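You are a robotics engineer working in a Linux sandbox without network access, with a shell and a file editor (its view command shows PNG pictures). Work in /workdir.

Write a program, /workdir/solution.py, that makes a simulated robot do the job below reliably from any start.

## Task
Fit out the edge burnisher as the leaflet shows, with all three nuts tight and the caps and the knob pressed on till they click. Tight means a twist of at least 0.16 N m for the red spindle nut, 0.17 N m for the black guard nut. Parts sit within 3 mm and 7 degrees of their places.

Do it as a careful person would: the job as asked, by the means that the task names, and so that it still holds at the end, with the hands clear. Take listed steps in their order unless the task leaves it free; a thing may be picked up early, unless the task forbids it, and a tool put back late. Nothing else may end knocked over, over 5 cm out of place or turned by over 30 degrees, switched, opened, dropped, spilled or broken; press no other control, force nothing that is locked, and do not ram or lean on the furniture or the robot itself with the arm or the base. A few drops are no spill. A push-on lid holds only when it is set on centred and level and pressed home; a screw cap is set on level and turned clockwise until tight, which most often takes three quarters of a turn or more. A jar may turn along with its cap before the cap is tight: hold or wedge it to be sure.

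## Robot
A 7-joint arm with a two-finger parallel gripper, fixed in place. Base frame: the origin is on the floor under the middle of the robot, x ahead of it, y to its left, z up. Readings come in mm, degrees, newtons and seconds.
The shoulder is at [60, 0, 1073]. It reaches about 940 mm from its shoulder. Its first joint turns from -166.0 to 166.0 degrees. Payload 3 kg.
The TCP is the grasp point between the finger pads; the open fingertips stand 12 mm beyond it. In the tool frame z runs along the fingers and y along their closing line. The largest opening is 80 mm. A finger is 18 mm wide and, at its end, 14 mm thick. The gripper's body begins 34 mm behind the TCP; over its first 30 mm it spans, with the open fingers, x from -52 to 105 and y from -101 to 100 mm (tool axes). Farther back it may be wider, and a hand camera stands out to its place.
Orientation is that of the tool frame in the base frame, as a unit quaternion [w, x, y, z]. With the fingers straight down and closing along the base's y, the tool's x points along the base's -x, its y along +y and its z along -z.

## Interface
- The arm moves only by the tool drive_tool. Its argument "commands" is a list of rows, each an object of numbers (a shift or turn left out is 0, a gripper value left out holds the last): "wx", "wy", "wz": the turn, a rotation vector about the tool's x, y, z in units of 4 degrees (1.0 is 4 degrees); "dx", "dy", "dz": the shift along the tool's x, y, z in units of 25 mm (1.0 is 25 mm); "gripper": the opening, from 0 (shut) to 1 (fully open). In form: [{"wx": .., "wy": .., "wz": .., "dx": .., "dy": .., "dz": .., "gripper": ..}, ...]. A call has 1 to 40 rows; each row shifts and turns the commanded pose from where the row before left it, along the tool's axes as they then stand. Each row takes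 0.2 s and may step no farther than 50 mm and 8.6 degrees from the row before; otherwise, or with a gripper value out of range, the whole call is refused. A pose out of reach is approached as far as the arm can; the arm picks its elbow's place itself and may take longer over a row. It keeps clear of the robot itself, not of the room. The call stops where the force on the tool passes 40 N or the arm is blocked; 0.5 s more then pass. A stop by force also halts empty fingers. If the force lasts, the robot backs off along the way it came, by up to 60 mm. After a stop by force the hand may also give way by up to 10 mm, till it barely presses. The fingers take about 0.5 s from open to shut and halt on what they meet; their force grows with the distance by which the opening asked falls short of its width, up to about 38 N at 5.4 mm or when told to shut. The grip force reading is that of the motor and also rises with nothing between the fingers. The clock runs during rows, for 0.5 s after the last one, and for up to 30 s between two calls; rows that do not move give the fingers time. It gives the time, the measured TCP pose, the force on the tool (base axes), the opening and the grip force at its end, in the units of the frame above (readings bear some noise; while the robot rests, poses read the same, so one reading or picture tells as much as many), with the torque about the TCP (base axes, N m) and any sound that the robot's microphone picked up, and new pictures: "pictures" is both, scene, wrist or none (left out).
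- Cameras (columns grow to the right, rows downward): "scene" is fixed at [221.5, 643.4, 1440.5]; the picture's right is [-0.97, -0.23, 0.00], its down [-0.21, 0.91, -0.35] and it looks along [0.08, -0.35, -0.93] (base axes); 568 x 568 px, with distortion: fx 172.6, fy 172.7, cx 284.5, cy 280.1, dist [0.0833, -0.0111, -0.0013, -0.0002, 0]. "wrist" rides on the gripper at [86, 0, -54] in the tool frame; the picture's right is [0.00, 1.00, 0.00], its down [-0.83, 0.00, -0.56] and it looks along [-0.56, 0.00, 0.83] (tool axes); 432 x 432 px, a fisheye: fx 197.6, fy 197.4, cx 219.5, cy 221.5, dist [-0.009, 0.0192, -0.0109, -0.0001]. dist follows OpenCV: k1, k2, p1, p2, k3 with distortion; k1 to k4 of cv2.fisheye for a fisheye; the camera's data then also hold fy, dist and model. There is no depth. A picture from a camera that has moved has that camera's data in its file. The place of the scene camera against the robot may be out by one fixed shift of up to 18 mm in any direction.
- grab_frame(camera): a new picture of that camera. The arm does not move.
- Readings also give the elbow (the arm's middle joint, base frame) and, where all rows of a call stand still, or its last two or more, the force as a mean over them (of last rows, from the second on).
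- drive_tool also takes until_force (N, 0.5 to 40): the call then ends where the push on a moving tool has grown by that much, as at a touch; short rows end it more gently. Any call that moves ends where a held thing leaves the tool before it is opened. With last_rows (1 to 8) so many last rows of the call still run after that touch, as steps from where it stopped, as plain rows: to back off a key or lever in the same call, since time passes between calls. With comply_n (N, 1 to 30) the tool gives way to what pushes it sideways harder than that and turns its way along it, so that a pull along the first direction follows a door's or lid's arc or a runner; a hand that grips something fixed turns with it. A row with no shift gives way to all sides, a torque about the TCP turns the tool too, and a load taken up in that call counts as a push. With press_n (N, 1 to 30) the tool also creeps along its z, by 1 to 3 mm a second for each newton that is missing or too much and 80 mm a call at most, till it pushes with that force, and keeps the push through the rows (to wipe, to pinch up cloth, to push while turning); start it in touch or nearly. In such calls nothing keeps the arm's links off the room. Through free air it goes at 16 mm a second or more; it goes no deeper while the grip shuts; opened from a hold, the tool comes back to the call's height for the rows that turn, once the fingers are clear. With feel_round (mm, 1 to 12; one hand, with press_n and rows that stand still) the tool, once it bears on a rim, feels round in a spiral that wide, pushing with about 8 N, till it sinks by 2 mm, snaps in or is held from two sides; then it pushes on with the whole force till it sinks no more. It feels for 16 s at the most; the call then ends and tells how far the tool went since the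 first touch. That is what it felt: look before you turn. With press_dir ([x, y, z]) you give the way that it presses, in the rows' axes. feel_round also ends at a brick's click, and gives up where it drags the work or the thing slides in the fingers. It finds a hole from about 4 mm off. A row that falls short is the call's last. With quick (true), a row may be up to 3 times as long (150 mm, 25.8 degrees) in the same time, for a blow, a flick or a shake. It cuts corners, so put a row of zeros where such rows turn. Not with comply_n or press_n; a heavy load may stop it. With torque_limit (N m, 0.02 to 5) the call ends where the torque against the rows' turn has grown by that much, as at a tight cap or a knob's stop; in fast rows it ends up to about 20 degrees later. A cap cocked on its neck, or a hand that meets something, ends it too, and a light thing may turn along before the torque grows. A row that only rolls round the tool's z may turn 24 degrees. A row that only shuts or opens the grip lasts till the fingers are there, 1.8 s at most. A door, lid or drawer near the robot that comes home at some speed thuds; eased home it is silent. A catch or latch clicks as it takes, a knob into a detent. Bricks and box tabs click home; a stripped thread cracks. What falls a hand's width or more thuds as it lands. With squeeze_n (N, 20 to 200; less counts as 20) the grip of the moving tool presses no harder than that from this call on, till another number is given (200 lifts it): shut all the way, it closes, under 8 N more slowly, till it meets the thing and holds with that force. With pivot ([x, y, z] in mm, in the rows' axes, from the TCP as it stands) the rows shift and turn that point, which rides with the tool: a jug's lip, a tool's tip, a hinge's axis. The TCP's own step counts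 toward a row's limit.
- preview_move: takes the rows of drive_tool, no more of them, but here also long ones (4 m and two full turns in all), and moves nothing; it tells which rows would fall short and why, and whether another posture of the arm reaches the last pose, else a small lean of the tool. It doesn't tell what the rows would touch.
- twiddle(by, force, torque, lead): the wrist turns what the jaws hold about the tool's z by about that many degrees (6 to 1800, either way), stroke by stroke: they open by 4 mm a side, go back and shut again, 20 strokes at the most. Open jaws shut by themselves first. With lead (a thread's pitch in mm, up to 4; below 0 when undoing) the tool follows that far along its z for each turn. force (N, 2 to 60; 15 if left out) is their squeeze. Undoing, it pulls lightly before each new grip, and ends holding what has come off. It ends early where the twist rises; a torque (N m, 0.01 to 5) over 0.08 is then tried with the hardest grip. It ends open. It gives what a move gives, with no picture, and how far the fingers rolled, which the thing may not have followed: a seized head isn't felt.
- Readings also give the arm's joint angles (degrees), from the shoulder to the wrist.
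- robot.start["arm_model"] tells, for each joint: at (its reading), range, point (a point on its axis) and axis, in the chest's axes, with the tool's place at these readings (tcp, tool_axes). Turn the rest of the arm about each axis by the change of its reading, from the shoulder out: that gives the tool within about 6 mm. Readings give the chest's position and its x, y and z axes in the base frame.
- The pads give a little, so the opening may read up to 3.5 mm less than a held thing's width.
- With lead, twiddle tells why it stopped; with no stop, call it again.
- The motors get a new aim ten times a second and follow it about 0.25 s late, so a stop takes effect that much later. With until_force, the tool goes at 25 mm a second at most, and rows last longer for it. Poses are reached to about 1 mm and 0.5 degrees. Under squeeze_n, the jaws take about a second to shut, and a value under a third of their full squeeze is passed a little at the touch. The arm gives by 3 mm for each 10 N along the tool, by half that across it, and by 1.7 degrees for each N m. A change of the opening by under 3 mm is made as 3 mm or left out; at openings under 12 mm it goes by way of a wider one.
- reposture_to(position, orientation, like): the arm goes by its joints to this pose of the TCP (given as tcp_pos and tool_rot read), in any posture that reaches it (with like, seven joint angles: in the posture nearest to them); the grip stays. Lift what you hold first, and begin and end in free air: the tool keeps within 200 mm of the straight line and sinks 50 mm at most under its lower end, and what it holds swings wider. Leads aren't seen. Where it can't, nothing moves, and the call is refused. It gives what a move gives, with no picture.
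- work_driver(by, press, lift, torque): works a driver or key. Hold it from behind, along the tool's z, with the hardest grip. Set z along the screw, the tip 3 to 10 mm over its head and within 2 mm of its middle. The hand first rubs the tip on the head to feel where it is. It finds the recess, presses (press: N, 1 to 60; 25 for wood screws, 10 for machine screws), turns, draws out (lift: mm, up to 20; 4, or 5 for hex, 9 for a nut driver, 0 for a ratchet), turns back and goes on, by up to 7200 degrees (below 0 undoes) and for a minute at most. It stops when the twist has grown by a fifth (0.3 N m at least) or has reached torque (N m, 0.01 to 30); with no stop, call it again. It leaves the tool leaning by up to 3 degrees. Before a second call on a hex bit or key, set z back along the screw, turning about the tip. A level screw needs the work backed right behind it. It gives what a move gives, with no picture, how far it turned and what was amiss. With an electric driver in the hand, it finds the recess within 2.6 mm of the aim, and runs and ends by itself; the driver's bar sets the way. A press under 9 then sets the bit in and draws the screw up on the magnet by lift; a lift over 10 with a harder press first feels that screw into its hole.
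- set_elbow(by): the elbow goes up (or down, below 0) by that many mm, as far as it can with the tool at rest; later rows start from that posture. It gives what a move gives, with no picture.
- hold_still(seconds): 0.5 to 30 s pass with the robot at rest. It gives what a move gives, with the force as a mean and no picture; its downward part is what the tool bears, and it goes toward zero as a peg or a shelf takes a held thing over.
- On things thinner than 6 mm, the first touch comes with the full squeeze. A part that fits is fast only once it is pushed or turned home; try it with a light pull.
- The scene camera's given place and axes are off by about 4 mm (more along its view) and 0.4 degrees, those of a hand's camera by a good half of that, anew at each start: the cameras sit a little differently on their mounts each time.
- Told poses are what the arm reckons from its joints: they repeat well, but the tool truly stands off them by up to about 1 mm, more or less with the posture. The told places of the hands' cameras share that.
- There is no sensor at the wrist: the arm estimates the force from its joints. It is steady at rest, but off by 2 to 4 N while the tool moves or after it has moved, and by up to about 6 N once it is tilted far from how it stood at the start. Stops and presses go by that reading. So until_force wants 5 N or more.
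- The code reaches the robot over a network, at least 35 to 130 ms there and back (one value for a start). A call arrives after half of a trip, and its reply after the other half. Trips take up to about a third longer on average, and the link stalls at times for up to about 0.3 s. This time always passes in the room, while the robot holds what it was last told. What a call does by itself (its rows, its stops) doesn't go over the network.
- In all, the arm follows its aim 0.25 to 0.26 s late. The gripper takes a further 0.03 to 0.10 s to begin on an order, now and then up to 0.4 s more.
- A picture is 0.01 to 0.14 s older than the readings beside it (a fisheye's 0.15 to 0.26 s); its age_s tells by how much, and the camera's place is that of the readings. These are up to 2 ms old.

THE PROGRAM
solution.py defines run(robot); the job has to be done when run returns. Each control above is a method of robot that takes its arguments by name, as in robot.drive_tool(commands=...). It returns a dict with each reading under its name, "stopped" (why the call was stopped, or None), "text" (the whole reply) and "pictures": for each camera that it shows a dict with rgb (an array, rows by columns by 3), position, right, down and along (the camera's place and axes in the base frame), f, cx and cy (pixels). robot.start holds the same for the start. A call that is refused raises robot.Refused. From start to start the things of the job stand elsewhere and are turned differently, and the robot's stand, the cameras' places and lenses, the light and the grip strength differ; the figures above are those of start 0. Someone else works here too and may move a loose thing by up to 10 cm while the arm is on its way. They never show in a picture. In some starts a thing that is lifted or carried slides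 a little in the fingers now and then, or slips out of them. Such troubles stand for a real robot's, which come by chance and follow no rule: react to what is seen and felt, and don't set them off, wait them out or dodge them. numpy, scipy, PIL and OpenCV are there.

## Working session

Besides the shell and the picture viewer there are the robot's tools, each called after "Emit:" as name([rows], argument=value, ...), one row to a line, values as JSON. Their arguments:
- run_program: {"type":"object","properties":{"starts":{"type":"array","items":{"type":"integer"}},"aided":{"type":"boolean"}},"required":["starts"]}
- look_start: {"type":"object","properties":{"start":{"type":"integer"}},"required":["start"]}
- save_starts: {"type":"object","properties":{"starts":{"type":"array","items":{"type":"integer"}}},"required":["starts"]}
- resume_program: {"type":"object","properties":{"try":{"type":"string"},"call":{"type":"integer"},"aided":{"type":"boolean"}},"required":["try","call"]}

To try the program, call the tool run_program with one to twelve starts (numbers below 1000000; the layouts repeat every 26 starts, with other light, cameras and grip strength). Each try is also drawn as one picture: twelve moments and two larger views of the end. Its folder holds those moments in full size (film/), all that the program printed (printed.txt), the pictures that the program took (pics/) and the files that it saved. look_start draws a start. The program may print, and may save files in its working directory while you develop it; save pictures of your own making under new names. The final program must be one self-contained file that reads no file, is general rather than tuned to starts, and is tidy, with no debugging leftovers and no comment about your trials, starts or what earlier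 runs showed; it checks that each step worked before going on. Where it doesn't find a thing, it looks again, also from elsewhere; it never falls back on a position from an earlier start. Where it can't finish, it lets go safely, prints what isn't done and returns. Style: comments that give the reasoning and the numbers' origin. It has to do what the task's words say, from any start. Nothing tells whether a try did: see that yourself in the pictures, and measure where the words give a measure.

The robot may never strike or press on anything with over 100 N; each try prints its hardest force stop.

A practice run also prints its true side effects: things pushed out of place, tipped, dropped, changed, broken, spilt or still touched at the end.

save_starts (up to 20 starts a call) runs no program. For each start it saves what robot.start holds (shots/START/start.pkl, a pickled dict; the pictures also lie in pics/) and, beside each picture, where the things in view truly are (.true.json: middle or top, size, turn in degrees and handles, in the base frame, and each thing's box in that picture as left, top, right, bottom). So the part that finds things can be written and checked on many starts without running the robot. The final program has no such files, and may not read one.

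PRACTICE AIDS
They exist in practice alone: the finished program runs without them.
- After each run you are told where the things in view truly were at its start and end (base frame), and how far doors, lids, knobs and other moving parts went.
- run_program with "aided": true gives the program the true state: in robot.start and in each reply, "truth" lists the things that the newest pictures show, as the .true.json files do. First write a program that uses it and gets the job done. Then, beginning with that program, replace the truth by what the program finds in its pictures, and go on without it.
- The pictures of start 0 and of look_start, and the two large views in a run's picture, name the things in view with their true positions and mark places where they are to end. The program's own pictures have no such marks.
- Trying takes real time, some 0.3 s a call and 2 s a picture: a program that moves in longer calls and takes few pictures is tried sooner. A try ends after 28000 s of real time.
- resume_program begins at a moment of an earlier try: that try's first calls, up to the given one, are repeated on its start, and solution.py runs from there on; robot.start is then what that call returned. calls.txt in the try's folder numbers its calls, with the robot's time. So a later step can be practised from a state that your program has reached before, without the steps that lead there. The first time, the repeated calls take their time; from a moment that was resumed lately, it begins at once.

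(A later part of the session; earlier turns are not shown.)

Emit:
run_program(starts=[26,27,28,29,30,31,32,33,34,35,37,19], aided=true)

```text
start 26: the program ran to its end; ended at 1727 s after 788 calls; force stops 5, the hardest at 49 N; side effects: eb guard is still touched; picture: runs/033_start26/film.png
truly, at the start (base frame, mm): steel drive collar middle [521.0, 209.0, 745.0], turned -31.0 degrees; white felt wheel middle [315.0, 477.0, 748.0], turned 31.0 degrees; dark wide-groove wheel middle [400.0, 409.0, 751.0], turned 95.0 degrees; pale three-groove wheel middle [213.0, 500.0, 751.0], turned -117.0 degrees; black top flange middle [380.0, 313.0, 744.0], turned 64.0 degrees; grey dust pan middle [442.0, 687.0, 757.0], turned -47.0 degrees; yellow guard middle [776.0, 376.0, 786.0], turned -41.0 degrees; steel guide axle middle [867.0, 169.0, 773.0], turned -64.0 degrees; white guide spool middle [634.0, 589.0, 756.0], turned -153.0 degrees; steel guide axle middle [642.0, 18.0, 773.0], turned -50.0 degrees; white guide spool middle [595.0, 252.0, 756.0], turned -173.0 degrees; brass wax socket middle [708.0, 20.0, 758.0], turned 76.0 degrees; orange wax stick middle [672.0, 188.0, 766.0], turned 105.0 degrees; red spindle nut middle [300.0, 573.0, 747.0], turned 13.0 degrees; blue axle cap middle [410.0, 276.0, 746.0], turned 175.0 degrees; black guard nut middle [864.0, 77.0, 747.0], turned -113.0 degrees
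truly, at the end (base frame, mm): steel drive collar middle [533.0, 461.0, 805.0], turned -11.0 degrees; white felt wheel middle [532.0, 462.0, 818.0], turned 51.0 degrees; dark wide-groove wheel middle [532.0, 462.0, 847.0], turned 96.0 degrees; pale three-groove wheel middle [533.0, 461.0, 869.0], turned -149.0 degrees; grey dust pan middle [500.0, 429.0, 765.0], turned -45.0 degrees; yellow guard middle [569.0, 496.0, 846.0], turned -45.0 degrees; steel guide axle middle [867.0, 169.0, 773.0], turned -64.0 degrees; white guide spool middle [234.0, 645.0, 756.0], turned 127.0 degrees; steel guide axle middle [642.0, 18.0, 773.0], turned -50.0 degrees; white guide spool middle [595.0, 252.0, 756.0], turned -173.0 degrees; brass wax socket middle [708.0, 20.0, 758.0], turned 76.0 degrees; orange wax stick middle [672.0, 188.0, 766.0], turned 105.0 degrees; black guard nut middle [864.0, 77.0, 747.0], turned -113.0 degrees; black guard nut middle [616.0, 449.0, 811.0], turned 105.0 degrees; grey speed knob middle [659.0, 107.0, 748.0], turned -169.0 degrees; axle block middle [714.0, 269.0, 753.0], turned -45.0 degrees
gave up guard nut

start 27: the program ran to its end; ended at 1895 s after 769 calls; force stops 6, the hardest at 76 N; side effects: eb guard is still touched; picture: runs/033_start27/film.png
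truly, at the start (base frame, mm): steel drive collar middle [453.0, 457.0, 745.0], turned -9.0 degrees; white felt wheel middle [387.0, 357.0, 748.0], turned 62.0 degrees; brass wheel spacer middle [414.0, 635.0, 745.0], turned 96.0 degrees; dark wide-groove wheel middle [379.0, 559.0, 751.0], turned -151.0 degrees; pale three-groove wheel middle [428.0, 767.0, 751.0], turned -160.0 degrees; black top flange middle [645.0, 430.0, 744.0], turned 49.0 degrees; grey dust pan middle [528.0, 624.0, 757.0], turned -12.0 degrees; yellow guard middle [733.0, -17.0, 786.0], turned -127.0 degrees; steel guide axle middle [340.0, 275.0, 773.0], turned 93.0 degrees; white guide spool middle [603.0, -161.0, 756.0], turned 15.0 degrees; steel guide axle middle [471.0, -116.0, 773.0], turned -104.0 degrees; white guide spool middle [432.0, 50.0, 756.0], turned -121.0 degrees; brass wax socket middle [626.0, -76.0, 758.0], turned 126.0 degrees; orange wax stick middle [341.0, 77.0, 766.0], turned 45.0 degrees; red spindle nut middle [700.0, 577.0, 747.0], turned 95.0 degrees; blue axle cap middle [615.0, 47.0, 746.0], turned -43.0 degrees
truly, at the end (base frame, mm): dark wide-groove wheel middle [553.0, 250.0, 847.0], turned 170.0 degrees; pale three-groove wheel middle [553.0, 250.0, 869.0], turned 27.0 degrees; black top flange middle [553.0, 250.0, 884.0], turned 29.0 degrees; grey dust pan middle [506.0, 250.0, 765.0], turned -90.0 degrees; yellow guard middle [604.0, 249.0, 846.0], turned -90.0 degrees; steel guide axle middle [340.0, 275.0, 773.0], turned 93.0 degrees; white guide spool middle [603.0, -161.0, 756.0], turned 15.0 degrees; steel guide axle middle [471.0, -116.0, 773.0], turned -104.0 degrees; white guide spool middle [432.0, 50.0, 756.0], turned -121.0 degrees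; brass wax socket middle [626.0, -76.0, 758.0], turned 126.0 degrees; orange wax stick middle [341.0, 77.0, 766.0], turned 45.0 degrees; blue axle cap middle [615.0, 47.0, 746.0], turned -43.0 degrees; black guard nut middle [737.0, 164.0, 747.0], turned -7.0 degrees; blue axle cap middle [431.0, -100.0, 746.0], turned 163.0 degrees; black guard nut middle [603.0, 182.0, 811.0], turned -77.0 degrees; grey speed knob middle [432.0, -190.0, 748.0], turned 161.0 degrees
gave up guard nut

start 28: the program ran to its end; ended at 2158 s after 1009 calls; force stops 4, the hardest at 89 N; side effects: none; picture: runs/033_start28/film.png
truly, at the start (base frame, mm): steel drive collar middle [345.0, -49.0, 745.0], turned -72.0 degrees; white felt wheel middle [379.0, 338.0, 748.0], turned 145.0 degrees; brass wheel spacer middle [380.0, 28.0, 745.0], turned 26.0 degrees; dark wide-groove wheel middle [340.0, 452.0, 751.0], turned 45.0 degrees; pale three-groove wheel middle [365.0, 582.0, 751.0], turned 147.0 degrees; black top flange middle [613.0, 277.0, 744.0], turned 82.0 degrees; grey dust pan middle [498.0, 423.0, 757.0], turned 153.0 degrees; yellow guard middle [609.0, -162.0, 786.0], turned 52.0 degrees; steel guide axle middle [680.0, 52.0, 773.0], turned -15.0 degrees; white guide spool middle [482.0, -456.0, 756.0], turned 6.0 degrees; steel guide axle middle [304.0, 96.0, 773.0], turned -74.0 degrees; white guide spool middle [540.0, -382.0, 756.0], turned 11.0 degrees; brass wax socket middle [329.0, 169.0, 758.0], turned -31.0 degrees; orange wax stick middle [292.0, -326.0, 766.0], turned 13.0 degrees; red spindle nut middle [385.0, 127.0, 747.0], turned -43.0 degrees; blue axle cap middle [396.0, -102.0, 746.0], turned -82.0 degrees
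truly, at the end (base frame, mm): white felt wheel middle [503.0, 100.0, 818.0], turned 112.0 degrees; dark wide-groove wheel middle [503.0, 100.0, 847.0], turned 3.0 degrees; pale three-groove wheel middle [503.0, 100.0, 869.0], turned 96.0 degrees; black top flange middle [503.0, 100.0, 884.0], turned 141.0 degrees; grey dust pan middle [456.0, 100.0, 765.0], turned -90.0 degrees; yellow guard middle [553.0, 101.0, 846.0], turned -90.0 degrees; white guide spool middle [456.0, 175.0, 824.0], turned 85.0 degrees; white guide spool middle [456.0, 25.0, 824.0], turned 92.0 degrees; brass wax socket middle [500.0, 224.0, 798.0], turned -22.0 degrees; orange wax stick middle [499.0, 224.0, 810.0], turned 93.0 degrees; red spindle nut middle [503.0, 100.0, 897.0], turned -163.0 degrees; blue axle cap middle [456.0, 175.0, 847.0], turned -22.0 degrees; black guard nut middle [553.0, 168.0, 811.0], turned 46.0 degrees; blue axle cap middle [456.0, 25.0, 847.0], turned 44.0 degrees; black guard nut middle [553.0, 32.0, 811.0], turned 83.0 degrees; grey speed knob middle [500.0, -24.0, 809.0], turned 122.0 degrees

start 29: the program ran to its end; ended at 2863 s after 1267 calls; force stops 6, the hardest at 206 N; side effects: none; picture: runs/033_start29/film.png
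truly, at the start (base frame, mm): steel drive collar middle [779.0, 244.0, 745.0], turned 113.0 degrees; white felt wheel middle [468.0, 534.0, 748.0], turned -145.0 degrees; brass wheel spacer middle [536.0, 183.0, 745.0], turned -119.0 degrees; dark wide-groove wheel middle [523.0, 263.0, 751.0], turned 145.0 degrees; pale three-groove wheel middle [723.0, 569.0, 751.0], turned -154.0 degrees; black top flange middle [528.0, 352.0, 744.0], turned -40.0 degrees; grey dust pan middle [702.0, 400.0, 757.0], turned 96.0 degrees; yellow guard middle [847.0, -294.0, 786.0], turned 107.0 degrees; steel guide axle middle [607.0, -342.0, 773.0], turned -95.0 degrees; white guide spool middle [451.0, 77.0, 756.0], turned 10.0 degrees; steel guide axle middle [757.0, 135.0, 773.0], turned 42.0 degrees; white guide spool middle [489.0, -82.0, 756.0], turned 174.0 degrees; brass wax socket middle [446.0, -297.0, 758.0], turned -11.0 degrees; orange wax stick middle [791.0, 12.0, 766.0], turned -102.0 degrees; red spindle nut middle [549.0, 416.0, 747.0], turned 33.0 degrees; blue axle cap middle [506.0, 42.0, 746.0], turned 152.0 degrees
truly, at the end (base frame, mm): white felt wheel middle [653.0, 100.0, 818.0], turned 157.0 degrees; dark wide-groove wheel middle [653.0, 100.0, 847.0], turned -106.0 degrees; pale three-groove wheel middle [653.0, 100.0, 869.0], turned 36.0 degrees; black top flange middle [653.0, 100.0, 884.0], turned -71.0 degrees; grey dust pan middle [606.0, 101.0, 765.0], turned -90.0 degrees; yellow guard middle [703.0, 100.0, 846.0], turned -89.0 degrees; white guide spool middle [606.0, 176.0, 824.0], turned -110.0 degrees; white guide spool middle [606.0, 25.0, 824.0], turned -126.0 degrees; brass wax socket middle [649.0, 225.0, 798.0], turned 48.0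 degrees; orange wax stick middle [649.0, 225.0, 810.0], turned -43.0 degrees; red spindle nut middle [653.0, 100.0, 897.0], turned -3.0 degrees; blue axle cap middle [606.0, 25.0, 847.0], turned -178.0 degrees; black guard nut middle [703.0, 32.0, 811.0], turned 133.0 degrees; blue axle cap middle [606.0, 176.0, 847.0], turned 168.0 degrees; black guard nut middle [703.0, 168.0, 811.0], turned -40.0 degrees; grey speed knob middle [650.0, -24.0, 809.0], turned 50.0 degrees

start 30: the program ran to its end; ended at 2004 s after 839 calls; force stops 5, the hardest at 40 N; side effects: none; picture: runs/033_start30/film.png
truly, at the start (base frame, mm): steel drive collar middle [468.0, 160.0, 745.0], turned -151.0 degrees; white felt wheel middle [460.0, 370.0, 748.0], turned 122.0 degrees; brass wheel spacer middle [515.0, 484.0, 745.0], turned 173.0 degrees; dark wide-groove wheel middle [646.0, 342.0, 751.0], turned 169.0 degrees; pale three-groove wheel middle [560.0, 333.0, 751.0], turned 27.0 degrees; black top flange middle [464.0, -18.0, 744.0], turned 124.0 degrees; grey dust pan middle [736.0, 458.0, 757.0], turned -73.0 degrees; yellow guard middle [756.0, -199.0, 786.0], turned 173.0 degrees; steel guide axle middle [397.0, -357.0, 773.0], turned 135.0 degrees; white guide spool middle [767.0, 86.0, 756.0], turned 48.0 degrees; steel guide axle middle [548.0, -257.0, 773.0], turned 150.0 degrees; white guide spool middle [726.0, -71.0, 756.0], turned 125.0 degrees; brass wax socket middle [419.0, 231.0, 758.0], turned 57.0 degrees; orange wax stick middle [556.0, -385.0, 766.0], turned 43.0 degrees; red spindle nut middle [784.0, 301.0, 747.0], turned 84.0 degrees; black guard nut middle [775.0, -135.0, 747.0], turned -135.0 degrees
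truly, at the end (base frame, mm): white felt wheel middle [603.0, 100.0, 818.0], turned 92.0 degrees; dark wide-groove wheel middle [603.0, 100.0, 847.0], turned 169.0 degrees; pale three-groove wheel middle [603.0, 100.0, 869.0], turned 138.0 degrees; grey dust pan middle [556.0, 100.0, 765.0], turned -90.0 degrees; yellow guard middle [652.0, 99.0, 846.0], turned -90.0 degrees; steel guide axle middle [397.0, -357.0, 773.0], turned 135.0 degrees; white guide spool middle [767.0, 86.0, 756.0], turned 48.0 degrees; steel guide axle middle [548.0, -257.0, 773.0], turned 150.0 degrees; white guide spool middle [726.0, -71.0, 756.0], turned 125.0 degrees; brass wax socket middle [419.0, 231.0, 758.0], turned 57.0 degrees; orange wax stick middle [556.0, -385.0, 766.0], turned 43.0 degrees; black guard nut middle [653.0, 168.0, 811.0], turned -50.0 degrees; black guard nut middle [653.0, 32.0, 811.0], turned -35.0 degrees; grey speed knob middle [460.0, -293.0, 748.0], turned -82.0 degrees; leaflet middle [926.0, 83.0, 873.0], turned -91.0 degrees; axle block middle [595.0, -165.0, 753.0], turned -90.0 degrees
gave up guard nut

start 31: the program ran to its end; ended at 1711 s after 732 calls; force stops 5, the hardest at 44 N; side effects: eb guard is still touched; picture: runs/033_start31/film.png
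truly, at the start (base frame, mm): steel drive collar middle [275.0, 364.0, 745.0], turned 161.0 degrees; white felt wheel middle [299.0, 511.0, 748.0], turned 144.0 degrees; brass wheel spacer middle [144.0, 641.0, 745.0], turned 16.0 degrees; dark wide-groove wheel middle [555.0, 544.0, 751.0], turned -8.0 degrees; pale three-groove wheel middle [268.0, 832.0, 751.0], turned -24.0 degrees; black top flange middle [323.0, 429.0, 744.0], turned -1.0 degrees; grey dust pan middle [376.0, 696.0, 757.0], turned 96.0 degrees; yellow guard middle [829.0, 150.0, 786.0], turned 129.0 degrees; steel guide axle middle [622.0, 498.0, 773.0], turned 147.0 degrees; white guide spool middle [375.0, 250.0, 756.0], turned 43.0 degrees; steel guide axle middle [571.0, 245.0, 773.0], turned 20.0 degrees; white guide spool middle [663.0, 467.0, 756.0], turned 67.0 degrees; brass wax socket middle [335.0, 566.0, 758.0], turned -131.0 degrees; orange wax stick middle [701.0, 110.0, 766.0], turned -100.0 degrees; red spindle nut middle [203.0, 543.0, 747.0], turned -48.0 degrees; blue axle cap middle [633.0, 52.0, 746.0], turned 128.0 degrees
truly, at the end (base frame, mm): white felt wheel middle [497.0, 427.0, 818.0], turned 43.0 degrees; dark wide-groove wheel middle [497.0, 426.0, 847.0], turned 32.0 degrees; pale three-groove wheel middle [497.0, 427.0, 869.0], turned 162.0 degrees; black top flange middle [497.0, 426.0, 884.0], turned -111.0 degrees; grey dust pan middle [464.0, 393.0, 765.0], turned -45.0 degrees; yellow guard middle [534.0, 462.0, 846.0], turned -45.0 degrees; steel guide axle middle [482.0, 242.0, 773.0], turned 136.0 degrees; white guide spool middle [375.0, 250.0, 756.0], turned 43.0 degrees; white guide spool middle [663.0, 467.0, 756.0], turned 67.0 degrees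; brass wax socket middle [335.0, 566.0, 758.0], turned -131.0 degrees; orange wax stick middle [701.0, 110.0, 766.0], turned -100.0 degrees; red spindle nut middle [497.0, 426.0, 897.0], turned -82.0 degrees; black guard nut middle [581.0, 414.0, 811.0], turned -47.0 degrees; grey speed knob middle [680.0, -7.0, 748.0], turned -92.0 degrees; leaflet middle [768.0, 597.0, 873.0], turned -35.0 degrees
gave up guard nut

start 32: the program ran to its end; ended at 2032 s after 977 calls; force stops 1, the hardest at 40 N; side effects: none; picture: runs/033_start32/film.png
truly, at the start (base frame, mm): steel drive collar middle [99.0, 670.0, 745.0], turned -86.0 degrees; white felt wheel middle [-29.0, 820.0, 748.0], turned 83.0 degrees; brass wheel spacer middle [226.0, 662.0, 745.0], turned -144.0 degrees; dark wide-groove wheel middle [83.0, 510.0, 751.0], turned -134.0 degrees; pale three-groove wheel middle [267.0, 793.0, 751.0], turned 17.0 degrees; black top flange middle [191.0, 483.0, 744.0], turned -96.0 degrees; grey dust pan middle [173.0, 851.0, 757.0], turned -33.0 degrees; yellow guard middle [474.0, 604.0, 786.0], turned -51.0 degrees; steel guide axle middle [417.0, 265.0, 773.0], turned 79.0 degrees; white guide spool middle [244.0, 411.0, 756.0], turned 24.0 degrees; steel guide axle middle [713.0, 514.0, 773.0], turned -33.0 degrees; white guide spool middle [496.0, 137.0, 756.0], turned -41.0 degrees; brass wax socket middle [401.0, 155.0, 758.0], turned 85.0 degrees; orange wax stick middle [649.0, 357.0, 766.0], turned 174.0 degrees; red spindle nut middle [295.0, 715.0, 747.0], turned 12.0 degrees; blue axle cap middle [579.0, -1.0, 746.0], turned -176.0 degrees
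truly, at the end (base frame, mm): white felt wheel middle [356.0, 497.0, 818.0], turned -157.0 degrees; dark wide-groove wheel middle [356.0, 497.0, 847.0], turned -164.0 degrees; pale three-groove wheel middle [356.0, 497.0, 869.0], turned 78.0 degrees; black top flange middle [356.0, 497.0, 884.0], turned 164.0 degrees; grey dust pan middle [323.0, 464.0, 765.0], turned -45.0 degrees; yellow guard middle [392.0, 532.0, 846.0], turned -45.0 degrees; white guide spool middle [270.0, 517.0, 824.0], turned 92.0 degrees; white guide spool middle [375.0, 411.0, 824.0], turned 28.0 degrees; brass wax socket middle [266.0, 582.0, 798.0], turned 136.0 degrees; orange wax stick middle [266.0, 582.0, 810.0], turned -147.0 degrees; red spindle nut middle [356.0, 497.0, 897.0], turned -14.0 degrees; blue axle cap middle [375.0, 411.0, 847.0], turned -126.0 degrees; black guard nut middle [343.0, 581.0, 811.0], turned 132.0 degrees; blue axle cap middle [269.0, 517.0, 847.0], turned -48.0 degrees; black guard nut middle [439.0, 484.0, 811.0], turned 97.0 degrees; grey speed knob middle [441.0, 407.0, 809.0], turned -123.0 degrees

start 33: the program ran to its end; ended at 2069 s after 849 calls; force stops 5, the hardest at 45 N; side effects: none; picture: runs/033_start33/film.png
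truly, at the start (base frame, mm): steel drive collar middle [462.0, 241.0, 745.0], turned 5.0 degrees; white felt wheel middle [40.0, 717.0, 748.0], turned 162.0 degrees; brass wheel spacer middle [179.0, 472.0, 745.0], turned -117.0 degrees; dark wide-groove wheel middle [450.0, 699.0, 751.0], turned -92.0 degrees; pale three-groove wheel middle [140.0, 697.0, 751.0], turned 169.0 degrees; black top flange middle [343.0, 726.0, 744.0], turned 94.0 degrees; grey dust pan middle [202.0, 553.0, 757.0], turned 42.0 degrees; yellow guard middle [690.0, 441.0, 786.0], turned 163.0 degrees; steel guide axle middle [600.0, 225.0, 780.0], turned -152.0 degrees; white guide spool middle [568.0, 143.0, 756.0], turned 77.0 degrees; steel guide axle middle [833.0, 317.0, 773.0], turned -15.0 degrees; white guide spool middle [502.0, 287.0, 756.0], turned -56.0 degrees; brass wax socket middle [257.0, 382.0, 758.0], turned -59.0 degrees; orange wax stick middle [691.0, 310.0, 766.0], turned -54.0 degrees; red spindle nut middle [567.0, 541.0, 747.0], turned 68.0 degrees; blue axle cap middle [770.0, 164.0, 746.0], turned 170.0 degrees
truly, at the end (base frame, mm): white felt wheel middle [462.0, 462.0, 818.0], turned 121.0 degrees; dark wide-groove wheel middle [462.0, 462.0, 847.0], turned -62.0 degrees; pale three-groove wheel middle [462.0, 462.0, 869.0], turned 136.0 degrees; black top flange middle [462.0, 462.0, 884.0], turned 74.0 degrees; yellow guard middle [498.0, 497.0, 846.0], turned -46.0 degrees; steel guide axle middle [600.0, 225.0, 780.0], turned -152.0 degrees; white guide spool middle [568.0, 143.0, 756.0], turned 77.0 degrees; steel guide axle middle [833.0, 317.0, 773.0], turned -15.0 degrees; white guide spool middle [502.0, 287.0, 756.0], turned -56.0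 degrees; brass wax socket middle [257.0, 382.0, 758.0], turned -59.0 degrees; orange wax stick middle [691.0, 310.0, 766.0], turned -54.0 degrees; red spindle nut middle [462.0, 462.0, 897.0], turned 100.0 degrees; blue axle cap middle [770.0, 164.0, 746.0], turned 170.0 degrees; blue axle cap middle [510.0, 158.0, 746.0], turned 115.0 degrees; black guard nut middle [545.0, 449.0, 811.0], turned 38.0 degrees; grey speed knob middle [733.0, 258.0, 748.0], turned -95.0 degrees
gave up guard nut

start 34: the program ran to its end; ended at 1656 s after 699 calls; force stops 6, the hardest at 40 N; side effects: eb guard is still touched; picture: runs/033_start34/film.png
truly, at the start (base frame, mm): steel drive collar middle [56.0, 486.0, 745.0], turned -146.0 degrees; white felt wheel middle [-1.0, 624.0, 748.0], turned 162.0 degrees; dark wide-groove wheel middle [150.0, 633.0, 751.0], turned 65.0 degrees; pale three-groove wheel middle [238.0, 506.0, 751.0], turned -19.0 degrees; black top flange middle [280.0, 335.0, 744.0], turned -138.0 degrees; grey dust pan middle [384.0, 668.0, 757.0], turned 33.0 degrees; yellow guard middle [711.0, -27.0, 786.0], turned -56.0 degrees; steel guide axle middle [346.0, 336.0, 773.0], turned 77.0 degrees; white guide spool middle [615.0, 454.0, 756.0], turned 28.0 degrees; steel guide axle middle [789.0, 264.0, 773.0], turned -135.0 degrees; white guide spool middle [363.0, 253.0, 756.0], turned 38.0 degrees; brass wax socket middle [703.0, 260.0, 758.0], turned -151.0 degrees; orange wax stick middle [607.0, 306.0, 766.0], turned -21.0 degrees; red spindle nut middle [232.0, 404.0, 747.0], turned -149.0 degrees; blue axle cap middle [801.0, 191.0, 746.0], turned 151.0 degrees; black guard nut middle [596.0, -37.0, 747.0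], turned 87.0 degrees
truly, at the end (base frame, mm): white felt wheel middle [462.0, 391.0, 818.0], turned 106.0 degrees; dark wide-groove wheel middle [462.0, 391.0, 847.0], turned 25.0 degrees; pale three-groove wheel middle [462.0, 391.0, 869.0], turned -130.0 degrees; black top flange middle [462.0, 391.0, 884.0], turned -128.0 degrees; grey dust pan middle [429.0, 358.0, 765.0], turned -45.0 degrees; yellow guard middle [498.0, 427.0, 846.0], turned -45.0 degrees; steel guide axle middle [149.0, 447.0, 773.0], turned 116.0 degrees; white guide spool middle [615.0, 454.0, 756.0], turned 28.0 degrees; steel guide axle middle [789.0, 264.0, 773.0], turned -135.0 degrees; white guide spool middle [560.0, 65.0, 756.0], turned 18.0 degrees; brass wax socket middle [703.0, 260.0, 758.0], turned -151.0 degrees; orange wax stick middle [607.0, 306.0, 766.0], turned -21.0 degrees; red spindle nut middle [462.0, 391.0, 897.0], turned 158.0 degrees; blue axle cap middle [801.0, 191.0, 746.0], turned 151.0 degrees; black guard nut middle [596.0, -37.0, 747.0], turned 87.0 degrees; blue axle cap middle [517.0, 142.0, 746.0], turned -63.0 degrees
gave up guard nut

start 35: the program ran to its end; ended at 2295 s after 1083 calls; force stops 2, the hardest at 45 N; side effects: none; picture: runs/033_start35/film.png
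truly, at the start (base frame, mm): steel drive collar middle [394.0, 513.0, 745.0], turned -89.0 degrees; white felt wheel middle [159.0, 605.0, 748.0], turned 149.0 degrees; brass wheel spacer middle [303.0, 368.0, 745.0], turned -59.0 degrees; dark wide-groove wheel middle [313.0, 466.0, 751.0], turned -38.0 degrees; pale three-groove wheel middle [209.0, 433.0, 751.0], turned -38.0 degrees; black top flange middle [216.0, 519.0, 744.0], turned -93.0 degrees; grey dust pan middle [553.0, 573.0, 757.0], turned 112.0 degrees; yellow guard middle [939.0, 93.0, 786.0], turned 49.0 degrees; steel guide axle middle [490.0, 282.0, 773.0], turned 158.0 degrees; white guide spool middle [857.0, -28.0, 756.0], turned -89.0 degrees; steel guide axle middle [809.0, 61.0, 773.0], turned -2.0 degrees; white guide spool middle [770.0, 354.0, 756.0], turned 121.0 degrees; brass wax socket middle [618.0, 114.0, 758.0], turned 72.0 degrees; orange wax stick middle [838.0, 92.0, 766.0], turned 8.0 degrees; red spindle nut middle [359.0, 610.0, 747.0], turned -9.0 degrees; blue axle cap middle [542.0, 213.0, 746.0], turned 165.0 degrees
truly, at the end (base frame, mm): white felt wheel middle [568.0, 356.0, 818.0], turned 110.0 degrees; dark wide-groove wheel middle [568.0, 356.0, 847.0], turned -59.0 degrees; pale three-groove wheel middle [568.0, 356.0, 869.0], turned -68.0 degrees; black top flange middle [568.0, 356.0, 884.0], turned -124.0 degrees; grey dust pan middle [535.0, 322.0, 765.0], turned -45.0 degrees; yellow guard middle [603.0, 391.0, 846.0], turned -44.0 degrees; white guide spool middle [482.0, 375.0, 824.0], turned -89.0 degrees; white guide spool middle [588.0, 270.0, 824.0], turned -159.0 degrees; brass wax socket middle [478.0, 442.0, 798.0], turned 122.0 degrees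; orange wax stick middle [478.0, 442.0, 810.0], turned 48.0 degrees; red spindle nut middle [568.0, 356.0, 897.0], turned -24.0 degrees; blue axle cap middle [588.0, 270.0, 847.0], turned 164.0 degrees; black guard nut middle [651.0, 343.0, 811.0], turned -63.0 degrees; blue axle cap middle [482.0, 375.0, 847.0], turned -124.0 degrees; black guard nut middle [555.0, 439.0, 811.0], turned 93.0 degrees; grey speed knob middle [653.0, 266.0, 809.0], turned -30.0 degrees

start 37: the program ran to its end; ended at 2163 s after 1038 calls; force stops 1, the hardest at 40 N; side effects: none; picture: runs/033_start37/film.png
truly, at the start (base frame, mm): steel drive collar middle [361.0, 367.0, 745.0], turned -8.0 degrees; white felt wheel middle [152.0, 605.0, 748.0], turned 73.0 degrees; brass wheel spacer middle [303.0, 402.0, 745.0], turned 87.0 degrees; dark wide-groove wheel middle [452.0, 686.0, 751.0], turned 174.0 degrees; pale three-groove wheel middle [111.0, 792.0, 751.0], turned -112.0 degrees; black top flange middle [561.0, 541.0, 744.0], turned 45.0 degrees; grey dust pan middle [315.0, 615.0, 757.0], turned 156.0 degrees; yellow guard middle [510.0, 211.0, 786.0], turned -49.0 degrees; steel guide axle middle [616.0, 41.0, 773.0], turned -110.0 degrees; white guide spool middle [435.0, 315.0, 756.0], turned 165.0 degrees; steel guide axle middle [619.0, 221.0, 773.0], turned -53.0 degrees; white guide spool middle [693.0, 389.0, 756.0], turned -155.0 degrees; brass wax socket middle [745.0, 168.0, 758.0], turned -175.0 degrees; orange wax stick middle [805.0, 112.0, 766.0], turned -122.0 degrees; red spindle nut middle [218.0, 557.0, 747.0], turned -59.0 degrees; blue axle cap middle [461.0, 157.0, 746.0], turned 178.0 degrees
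truly, at the end (base frame, mm): white felt wheel middle [497.0, 427.0, 818.0], turned 16.0 degrees; dark wide-groove wheel middle [497.0, 427.0, 847.0], turned 56.0 degrees; pale three-groove wheel middle [497.0, 426.0, 869.0], turned 97.0 degrees; black top flange middle [497.0, 426.0, 884.0], turned -95.0 degrees; grey dust pan middle [465.0, 393.0, 765.0], turned -45.0 degrees; yellow guard middle [533.0, 462.0, 846.0], turned -45.0 degrees; white guide spool middle [517.0, 341.0, 824.0], turned -22.0 degrees; white guide spool middle [412.0, 446.0, 824.0], turned 145.0 degrees; brass wax socket middle [407.0, 512.0, 798.0], turned -120.0 degrees; orange wax stick middle [407.0, 512.0, 810.0], turned -72.0 degrees; red spindle nut middle [497.0, 426.0, 897.0], turned -82.0 degrees; blue axle cap middle [517.0, 341.0, 847.0], turned -162.0 degrees; black guard nut middle [484.0, 510.0, 811.0], turned 125.0 degrees; blue axle cap middle [411.0, 446.0, 847.0], turned -96.0 degrees; black guard nut middle [581.0, 414.0, 811.0], turned 128.0 degrees; grey speed knob middle [583.0, 337.0, 809.0], turned 29.0 degrees

start 19: the program ran to its end; ended at 1793 s after 746 calls; force stops 5, the hardest at 45 N; side effects: eb guard is still touched; picture: runs/033_start19/film.png
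truly, at the start (base frame, mm): steel drive collar middle [42.0, 663.0, 745.0], turned -179.0 degrees; white felt wheel middle [89.0, 558.0, 748.0], turned 53.0 degrees; brass wheel spacer middle [135.0, 615.0, 745.0], turned -40.0 degrees; dark wide-groove wheel middle [474.0, 581.0, 751.0], turned -81.0 degrees; pale three-groove wheel middle [35.0, 793.0, 751.0], turned -11.0 degrees; black top flange middle [166.0, 470.0, 744.0], turned 81.0 degrees; grey dust pan middle [190.0, 700.0, 757.0], turned 92.0 degrees; yellow guard middle [590.0, 357.0, 786.0], turned -38.0 degrees; steel guide axle middle [689.0, 432.0, 773.0], turned 148.0 degrees; white guide spool middle [516.0, 251.0, 756.0], turned -129.0 degrees; steel guide axle middle [707.0, 367.0, 773.0], turned 0.0 degrees; white guide spool middle [532.0, 74.0, 756.0], turned -110.0 degrees; brass wax socket middle [285.0, 417.0, 758.0], turned -124.0 degrees; orange wax stick middle [326.0, 352.0, 766.0], turned 29.0 degrees; red spindle nut middle [223.0, 404.0, 747.0], turned -129.0 degrees; blue axle cap middle [573.0, 212.0, 746.0], turned 126.0 degrees
truly, at the end (base frame, mm): white felt wheel middle [356.0, 497.0, 818.0], turned 46.0 degrees; dark wide-groove wheel middle [356.0, 497.0, 847.0], turned -21.0 degrees; pale three-groove wheel middle [356.0, 497.0, 869.0], turned -138.0 degrees; black top flange middle [355.0, 497.0, 884.0], turned 120.0 degrees; grey dust pan middle [322.0, 465.0, 765.0], turned -45.0 degrees; yellow guard middle [392.0, 533.0, 846.0], turned -45.0 degrees; steel guide axle middle [689.0, 432.0, 773.0], turned 148.0 degrees; white guide spool middle [516.0, 251.0, 756.0], turned -129.0 degrees; steel guide axle middle [707.0, 367.0, 773.0], turned 0.0 degrees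; white guide spool middle [532.0, 74.0, 756.0], turned -110.0 degrees; brass wax socket middle [-55.0, 651.0, 758.0], turned -34.0 degrees; orange wax stick middle [326.0, 352.0, 766.0], turned 29.0 degrees; blue axle cap middle [573.0, 212.0, 746.0], turned 126.0 degrees; black guard nut middle [439.0, 484.0, 811.0], turned -103.0 degrees; blue axle cap middle [711.0, 251.0, 746.0], turned 142.0 degrees; black guard nut middle [368.0, 294.0, 747.0], turned 44.0 degrees
gave up guard nut
```

```bash
cd /workdir; ls; ls runs | tail -20; wc -l src/*.py; cat src/b_arm.py
```

```text
dev
pics
runs
shots
solution.py
src
start0
027_start18
027_start6
027_start9
028_start14
029_start6
030_start14
031_start6
032_start6
033_start19
033_start26
033_start27
033_start28
033_start29
033_start30
033_start31
033_start32
033_start33
033_start34
033_start35
033_start37
   78 src/a_geo.py
  185 src/b_arm.py
  185 src/c_view.py
  172 src/d_parts.py
  100 src/e_find.py
  101 src/f_bench.py
  555 src/g_job.py
   45 src/t_dev.py
 1421 total


# ---------------------------------------------------------------- the arm

class Arm:
    """Drives the tool to poses. Rows are relative to the commanded pose, so that is tracked here."""

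    def __init__(self, robot):
        self.robot = robot
        self.reply = robot.start
        self.shoulder = np.array(robot.start["chest position"]) + robot.start["arm_model"]["point"][0]
        self.opening = 80.0
        self.sounds = []
        self.adopt()

    def measured(self):
        w, x, y, z = self.reply["tool_rot"]
        return np.array(self.reply["tcp_pos"], float), Rotation.from_quat([x, y, z, w]).as_matrix()

    def adopt(self):
        self.p, self.axes = self.measured()

    @property
    def width(self):
        return self.reply["gripper_width"]

    def note(self, reply):
        self.reply = reply
        self.sounds += [line for line in reply["text"].split("\n") if line.startswith("heard")]
        return reply

    def posture(self, p, axes):
        """For tool poses reached with the elbow up: wrist centre, forearm direction, joint angles, and
        the room left to the arm's limits (about mm or degrees, negative when out of reach).
        The link lengths and the elbow's offsets (as angles) are those of arm_model."""
        upper, fore = 326.6, 392.8
        # The wrist centre lies on a circle round the tool's axis; the last joint's angle says where.
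        roll = np.radians(np.arange(-224.0, 135, 4))
        x, y, z = (axes[..., None, :, i] for i in range(3))
        link = y * np.sin(roll)[:, None] - x * np.cos(roll)[:, None]
        wrist = p[..., None, :] - 207 * z - 88 * link - self.shoulder
        span = np.linalg.norm(wrist, axis=-1)
        out = unit(wrist)
        dip = np.arccos(np.clip((span ** 2 + fore ** 2 - upper ** 2) / (2 * span * fore), -1, 1)) + 0.212
        forearm = out * np.cos(dip)[..., None] - unit(UP - out * out[..., 2:]) * np.sin(dip)[..., None]
        slope, side, hinge = np.arccos(out[..., 2]), unit(np.cross(UP, out)), np.cross(link, z)
        lift = slope - np.arccos(np.clip((span ** 2 + upper ** 2 - fore ** 2) / (2 * span * upper), -1, 1)) - 0.255
        q = np.degrees(np.stack([np.arctan2(out[..., 1], out[..., 0]), lift, 0 * lift, slope + dip - lift,
                                 np.arctan2(dot(np.cross(side, hinge), forearm), dot(side, hinge)),
                                 np.arctan2(dot(forearm, link), dot(forearm, z)), roll + 0 * lift], -1))
        # With the forearm nearly in line with the tool, the wrist flips unless it is level.
        room = np.min([717 - span, 171 - q[..., 3], q[..., 5] + 23, 170 - q[..., 5], 158 - abs(q[..., 6] + 45),
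                       np.maximum(q[..., 5] - 8, 40 - abs(q[..., 4]))], 0)
        # The wrist's hinge has to stand square to the forearm; of the two ways, take the unflipped one.
        best = np.argmax(0.1 * dot(hinge, side) - abs(dot(hinge, forearm)), -1)[..., None, None]
        wrist, forearm, q, room = (np.take_along_axis(a, best, -2)[..., 0, :] for a in (wrist, forearm, q, room[..., None]))
        return wrist + self.shoulder, forearm, q, room[..., 0]

    def reposture(self, p, axes):
        """Goes by the joints to the elbow-up posture of a pose."""
        x, y, z, w = map(float, Rotation.from_matrix(axes).as_quat())
        try:
            self.note(self.robot.reposture_to(position=p.tolist(), orientation=[w, x, y, z], like=self.posture(p, axes)[2].tolist()))
            self.p, self.axes = p, axes
        except self.robot.Refused:
            self.note(self.robot.set_elbow(by=200))

    def straighten(self):
        """Rows let the upper arm twist away bit by bit until poses fall out of reach; this undoes it.
        The tool dips on the way, by under a millimetre for each degree, so it rises first."""
        twist = abs(self.reply["joint angles"][2])
        if twist > 20:
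            self.go(self.p + 0.7 * twist * UP)
            self.reposture(self.p, self.axes)

    def untangle(self):
        """After falling short: up and in as far as it can, and then by the joints to an easy posture."""
        turn, radius = self.polar(self.p, self.axes)[:2]
        with suppress(OutOfReach):
            self.go(at_height(self.p + (np.clip(radius, 450, 600) - radius) * heading(turn), max(self.p[2] + 100, 1050)))
        self.reposture(*self.from_polar(turn, 520, 1080, 45, 0))

    def rows(self, poses, step=45.0, turn=8.0):
        """Rows through the poses in straight legs, each with the pose that it leads to."""
        p, axes, out = self.p, self.axes, []
        for goal, goal_axes in poses:
            spin = Rotation.from_matrix(axes.T @ goal_axes).as_rotvec(degrees=True)
            n = max(1, math.ceil(np.linalg.norm(goal - p) / step), math.ceil(np.linalg.norm(spin) / turn))
            shift = (goal - p) / n
            for _ in range(n):
                numbers = [*(axes.T @ shift / 25), *(spin / n / 4)]
                p, axes = p + shift, axes @ Rotation.from_rotvec(spin / n, degrees=True).as_matrix()
                out.append((dict(zip(("dx", "dy", "dz", "wx", "wy", "wz"), map(float, numbers))), p, axes))
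        return out

    def follow(self, poses, step=45.0, opening=None, rest=False, turn=8.0, **options):
        """Moves through free air; anything that ends the move early is trouble."""
        rows = self.rows(poses + poses[-1:] * rest, step, turn)
        if opening is not None and opening != self.opening:
            rows[0][0]["gripper"] = opening / 80
            self.opening = opening
        for i in range(0, len(rows), 40):
            reply = self.note(self.robot.drive_tool(commands=[r[0] for r in rows[i:i + 40]], **options))
            if reply["stopped"] or "out of reach" in reply["text"]:
                self.adopt()
                raise Trouble(reply["stopped"].split(";")[0]) if reply["stopped"] else OutOfReach("a pose is out of reach")
            self.p, self.axes = rows[i:i + 40][-1][1:]
        if rest:    # The tool rests within a millimetre of its aim, so the reading slowly cures any error in the tracking.
            p, axes = self.measured()
            self.p = self.p + 0.3 * (p - self.p)
            self.axes = self.axes @ Rotation.from_rotvec(0.3 * Rotation.from_matrix(self.axes.T @ axes).as_rotvec()).as_matrix()

    def go(self, p, axes=None, **options):
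        self.follow([(np.array(p, float), self.axes if axes is None else axes)], **options)

    def settle(self, p, axes, point):
        """Brings a point of the tool to within a quarter of a millimetre of where the pose puts it.
        The joints stick by up to a millimetre, so each correction comes with a small hop."""
        self.go(p, axes, step=15, rest=True)
        for _ in range(6):
            at, now = self.measured()
            miss, twist = p + axes @ point - at - now @ point, Rotation.from_matrix(axes @ now.T).as_rotvec()
            if flat(miss) < 0.25 and np.linalg.norm(twist) < math.radians(0.35):
                break
            turn = Rotation.from_rotvec(0.7 * twist).as_matrix()
            goal = self.p + 0.8 * at_height(miss, 0) + self.axes @ point - turn @ self.axes @ point
            self.follow([(self.p + 2 * UP, self.axes), (goal, turn @ self.axes)], rest=True)

    def touch(self, shift, force=7.0, step=2.0):
        """Moves slowly by `shift` unless it meets something; tells whether it did."""
        start, way, rows = self.p, unit(shift), self.rows([(self.p + shift, self.axes)], step)
        for i in range(0, len(rows), 40):
            reply = self.note(self.robot.drive_tool(commands=[r[0] for r in rows[i:i + 40]], until_force=force))
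            if reply["stopped"]:
                self.p = start + way * ((self.measured()[0] - start) @ way)
                return True
        self.p = start + shift
        return False

    def press(self, force, seconds=2.0, **options):
        """Pushes straight down."""
        self.note(self.robot.drive_tool(commands=[{}] * round(seconds / 0.2), press_n=force,
                                        press_dir=(-self.axes[2]).tolist(), **options))
        self.adopt()

    def wind(self, p, axes, torque):
        """Turns slowly toward a pose; tells whether the twist against it grew by `torque`."""
        rows = self.rows([(p, axes)], turn=2)
        reply = self.note(self.robot.drive_tool(commands=[r[0] for r in rows], torque_limit=torque))
        self.p, self.axes = self.measured() if reply["stopped"] else (p, axes)
        log('wind', reply['stopped'] and reply['stopped'][:60])
        return "torque" in (reply["stopped"] or "")

    def jaws(self, opening):
        self.opening = opening
        self.note(self.robot.drive_tool(commands=[{"gripper": opening / 80}, {}, {}]))

    def pinch(self, width, squeeze):
        """Shuts on something about `width` wide, in the smallest steps that the fingers make, so as not to strike it."""
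        steps = [{"gripper": max(width + more, 0) / 80} for more in (6, 3, 0, -3) if 12 < width + more < self.opening]
        self.opening = 0
        self.note(self.robot.drive_tool(commands=steps + [{"gripper": 0}, {}, {}], squeeze_n=squeeze))

    def polar(self, p, axes):
        """Bearing and distance from the shoulder, height, yaw against that bearing (unwrapped
        as the last joint has it) and lean."""
        yaw, lean = yaw_and_lean(axes)
        turn, roll = bearing(p - self.shoulder), self.posture(p, axes)[2][6]
        return np.array([turn, flat(p - self.shoulder), p[2], wrap(yaw - turn, -roll), lean])

    def from_polar(self, turn, radius, z, yaw, lean):
        return at_height(self.shoulder + radius * heading(turn), z), hand_axes(turn + yaw, lean)

    def arc(self, stops):
        """Poses between polar stops: these keep off the robot's own column and the wrist's end stop."""
        poses = []
        for a, b in zip(stops, stops[1:]):
            d = b - a
            length = math.hypot(math.radians(d[0]) * max(a[1], b[1]), d[1], d[2])
            n = max(1, math.ceil(length / 44), math.ceil(math.hypot(d[0] + d[3], d[4]) / 7.9))
            poses += [self.from_polar(*(a + d * (i + 1) / n)) for i in range(n)]
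        return poses

    def picture(self):
        return View(self.robot.grab_frame(camera="wrist")["pictures"]["wrist"], self.width)
```

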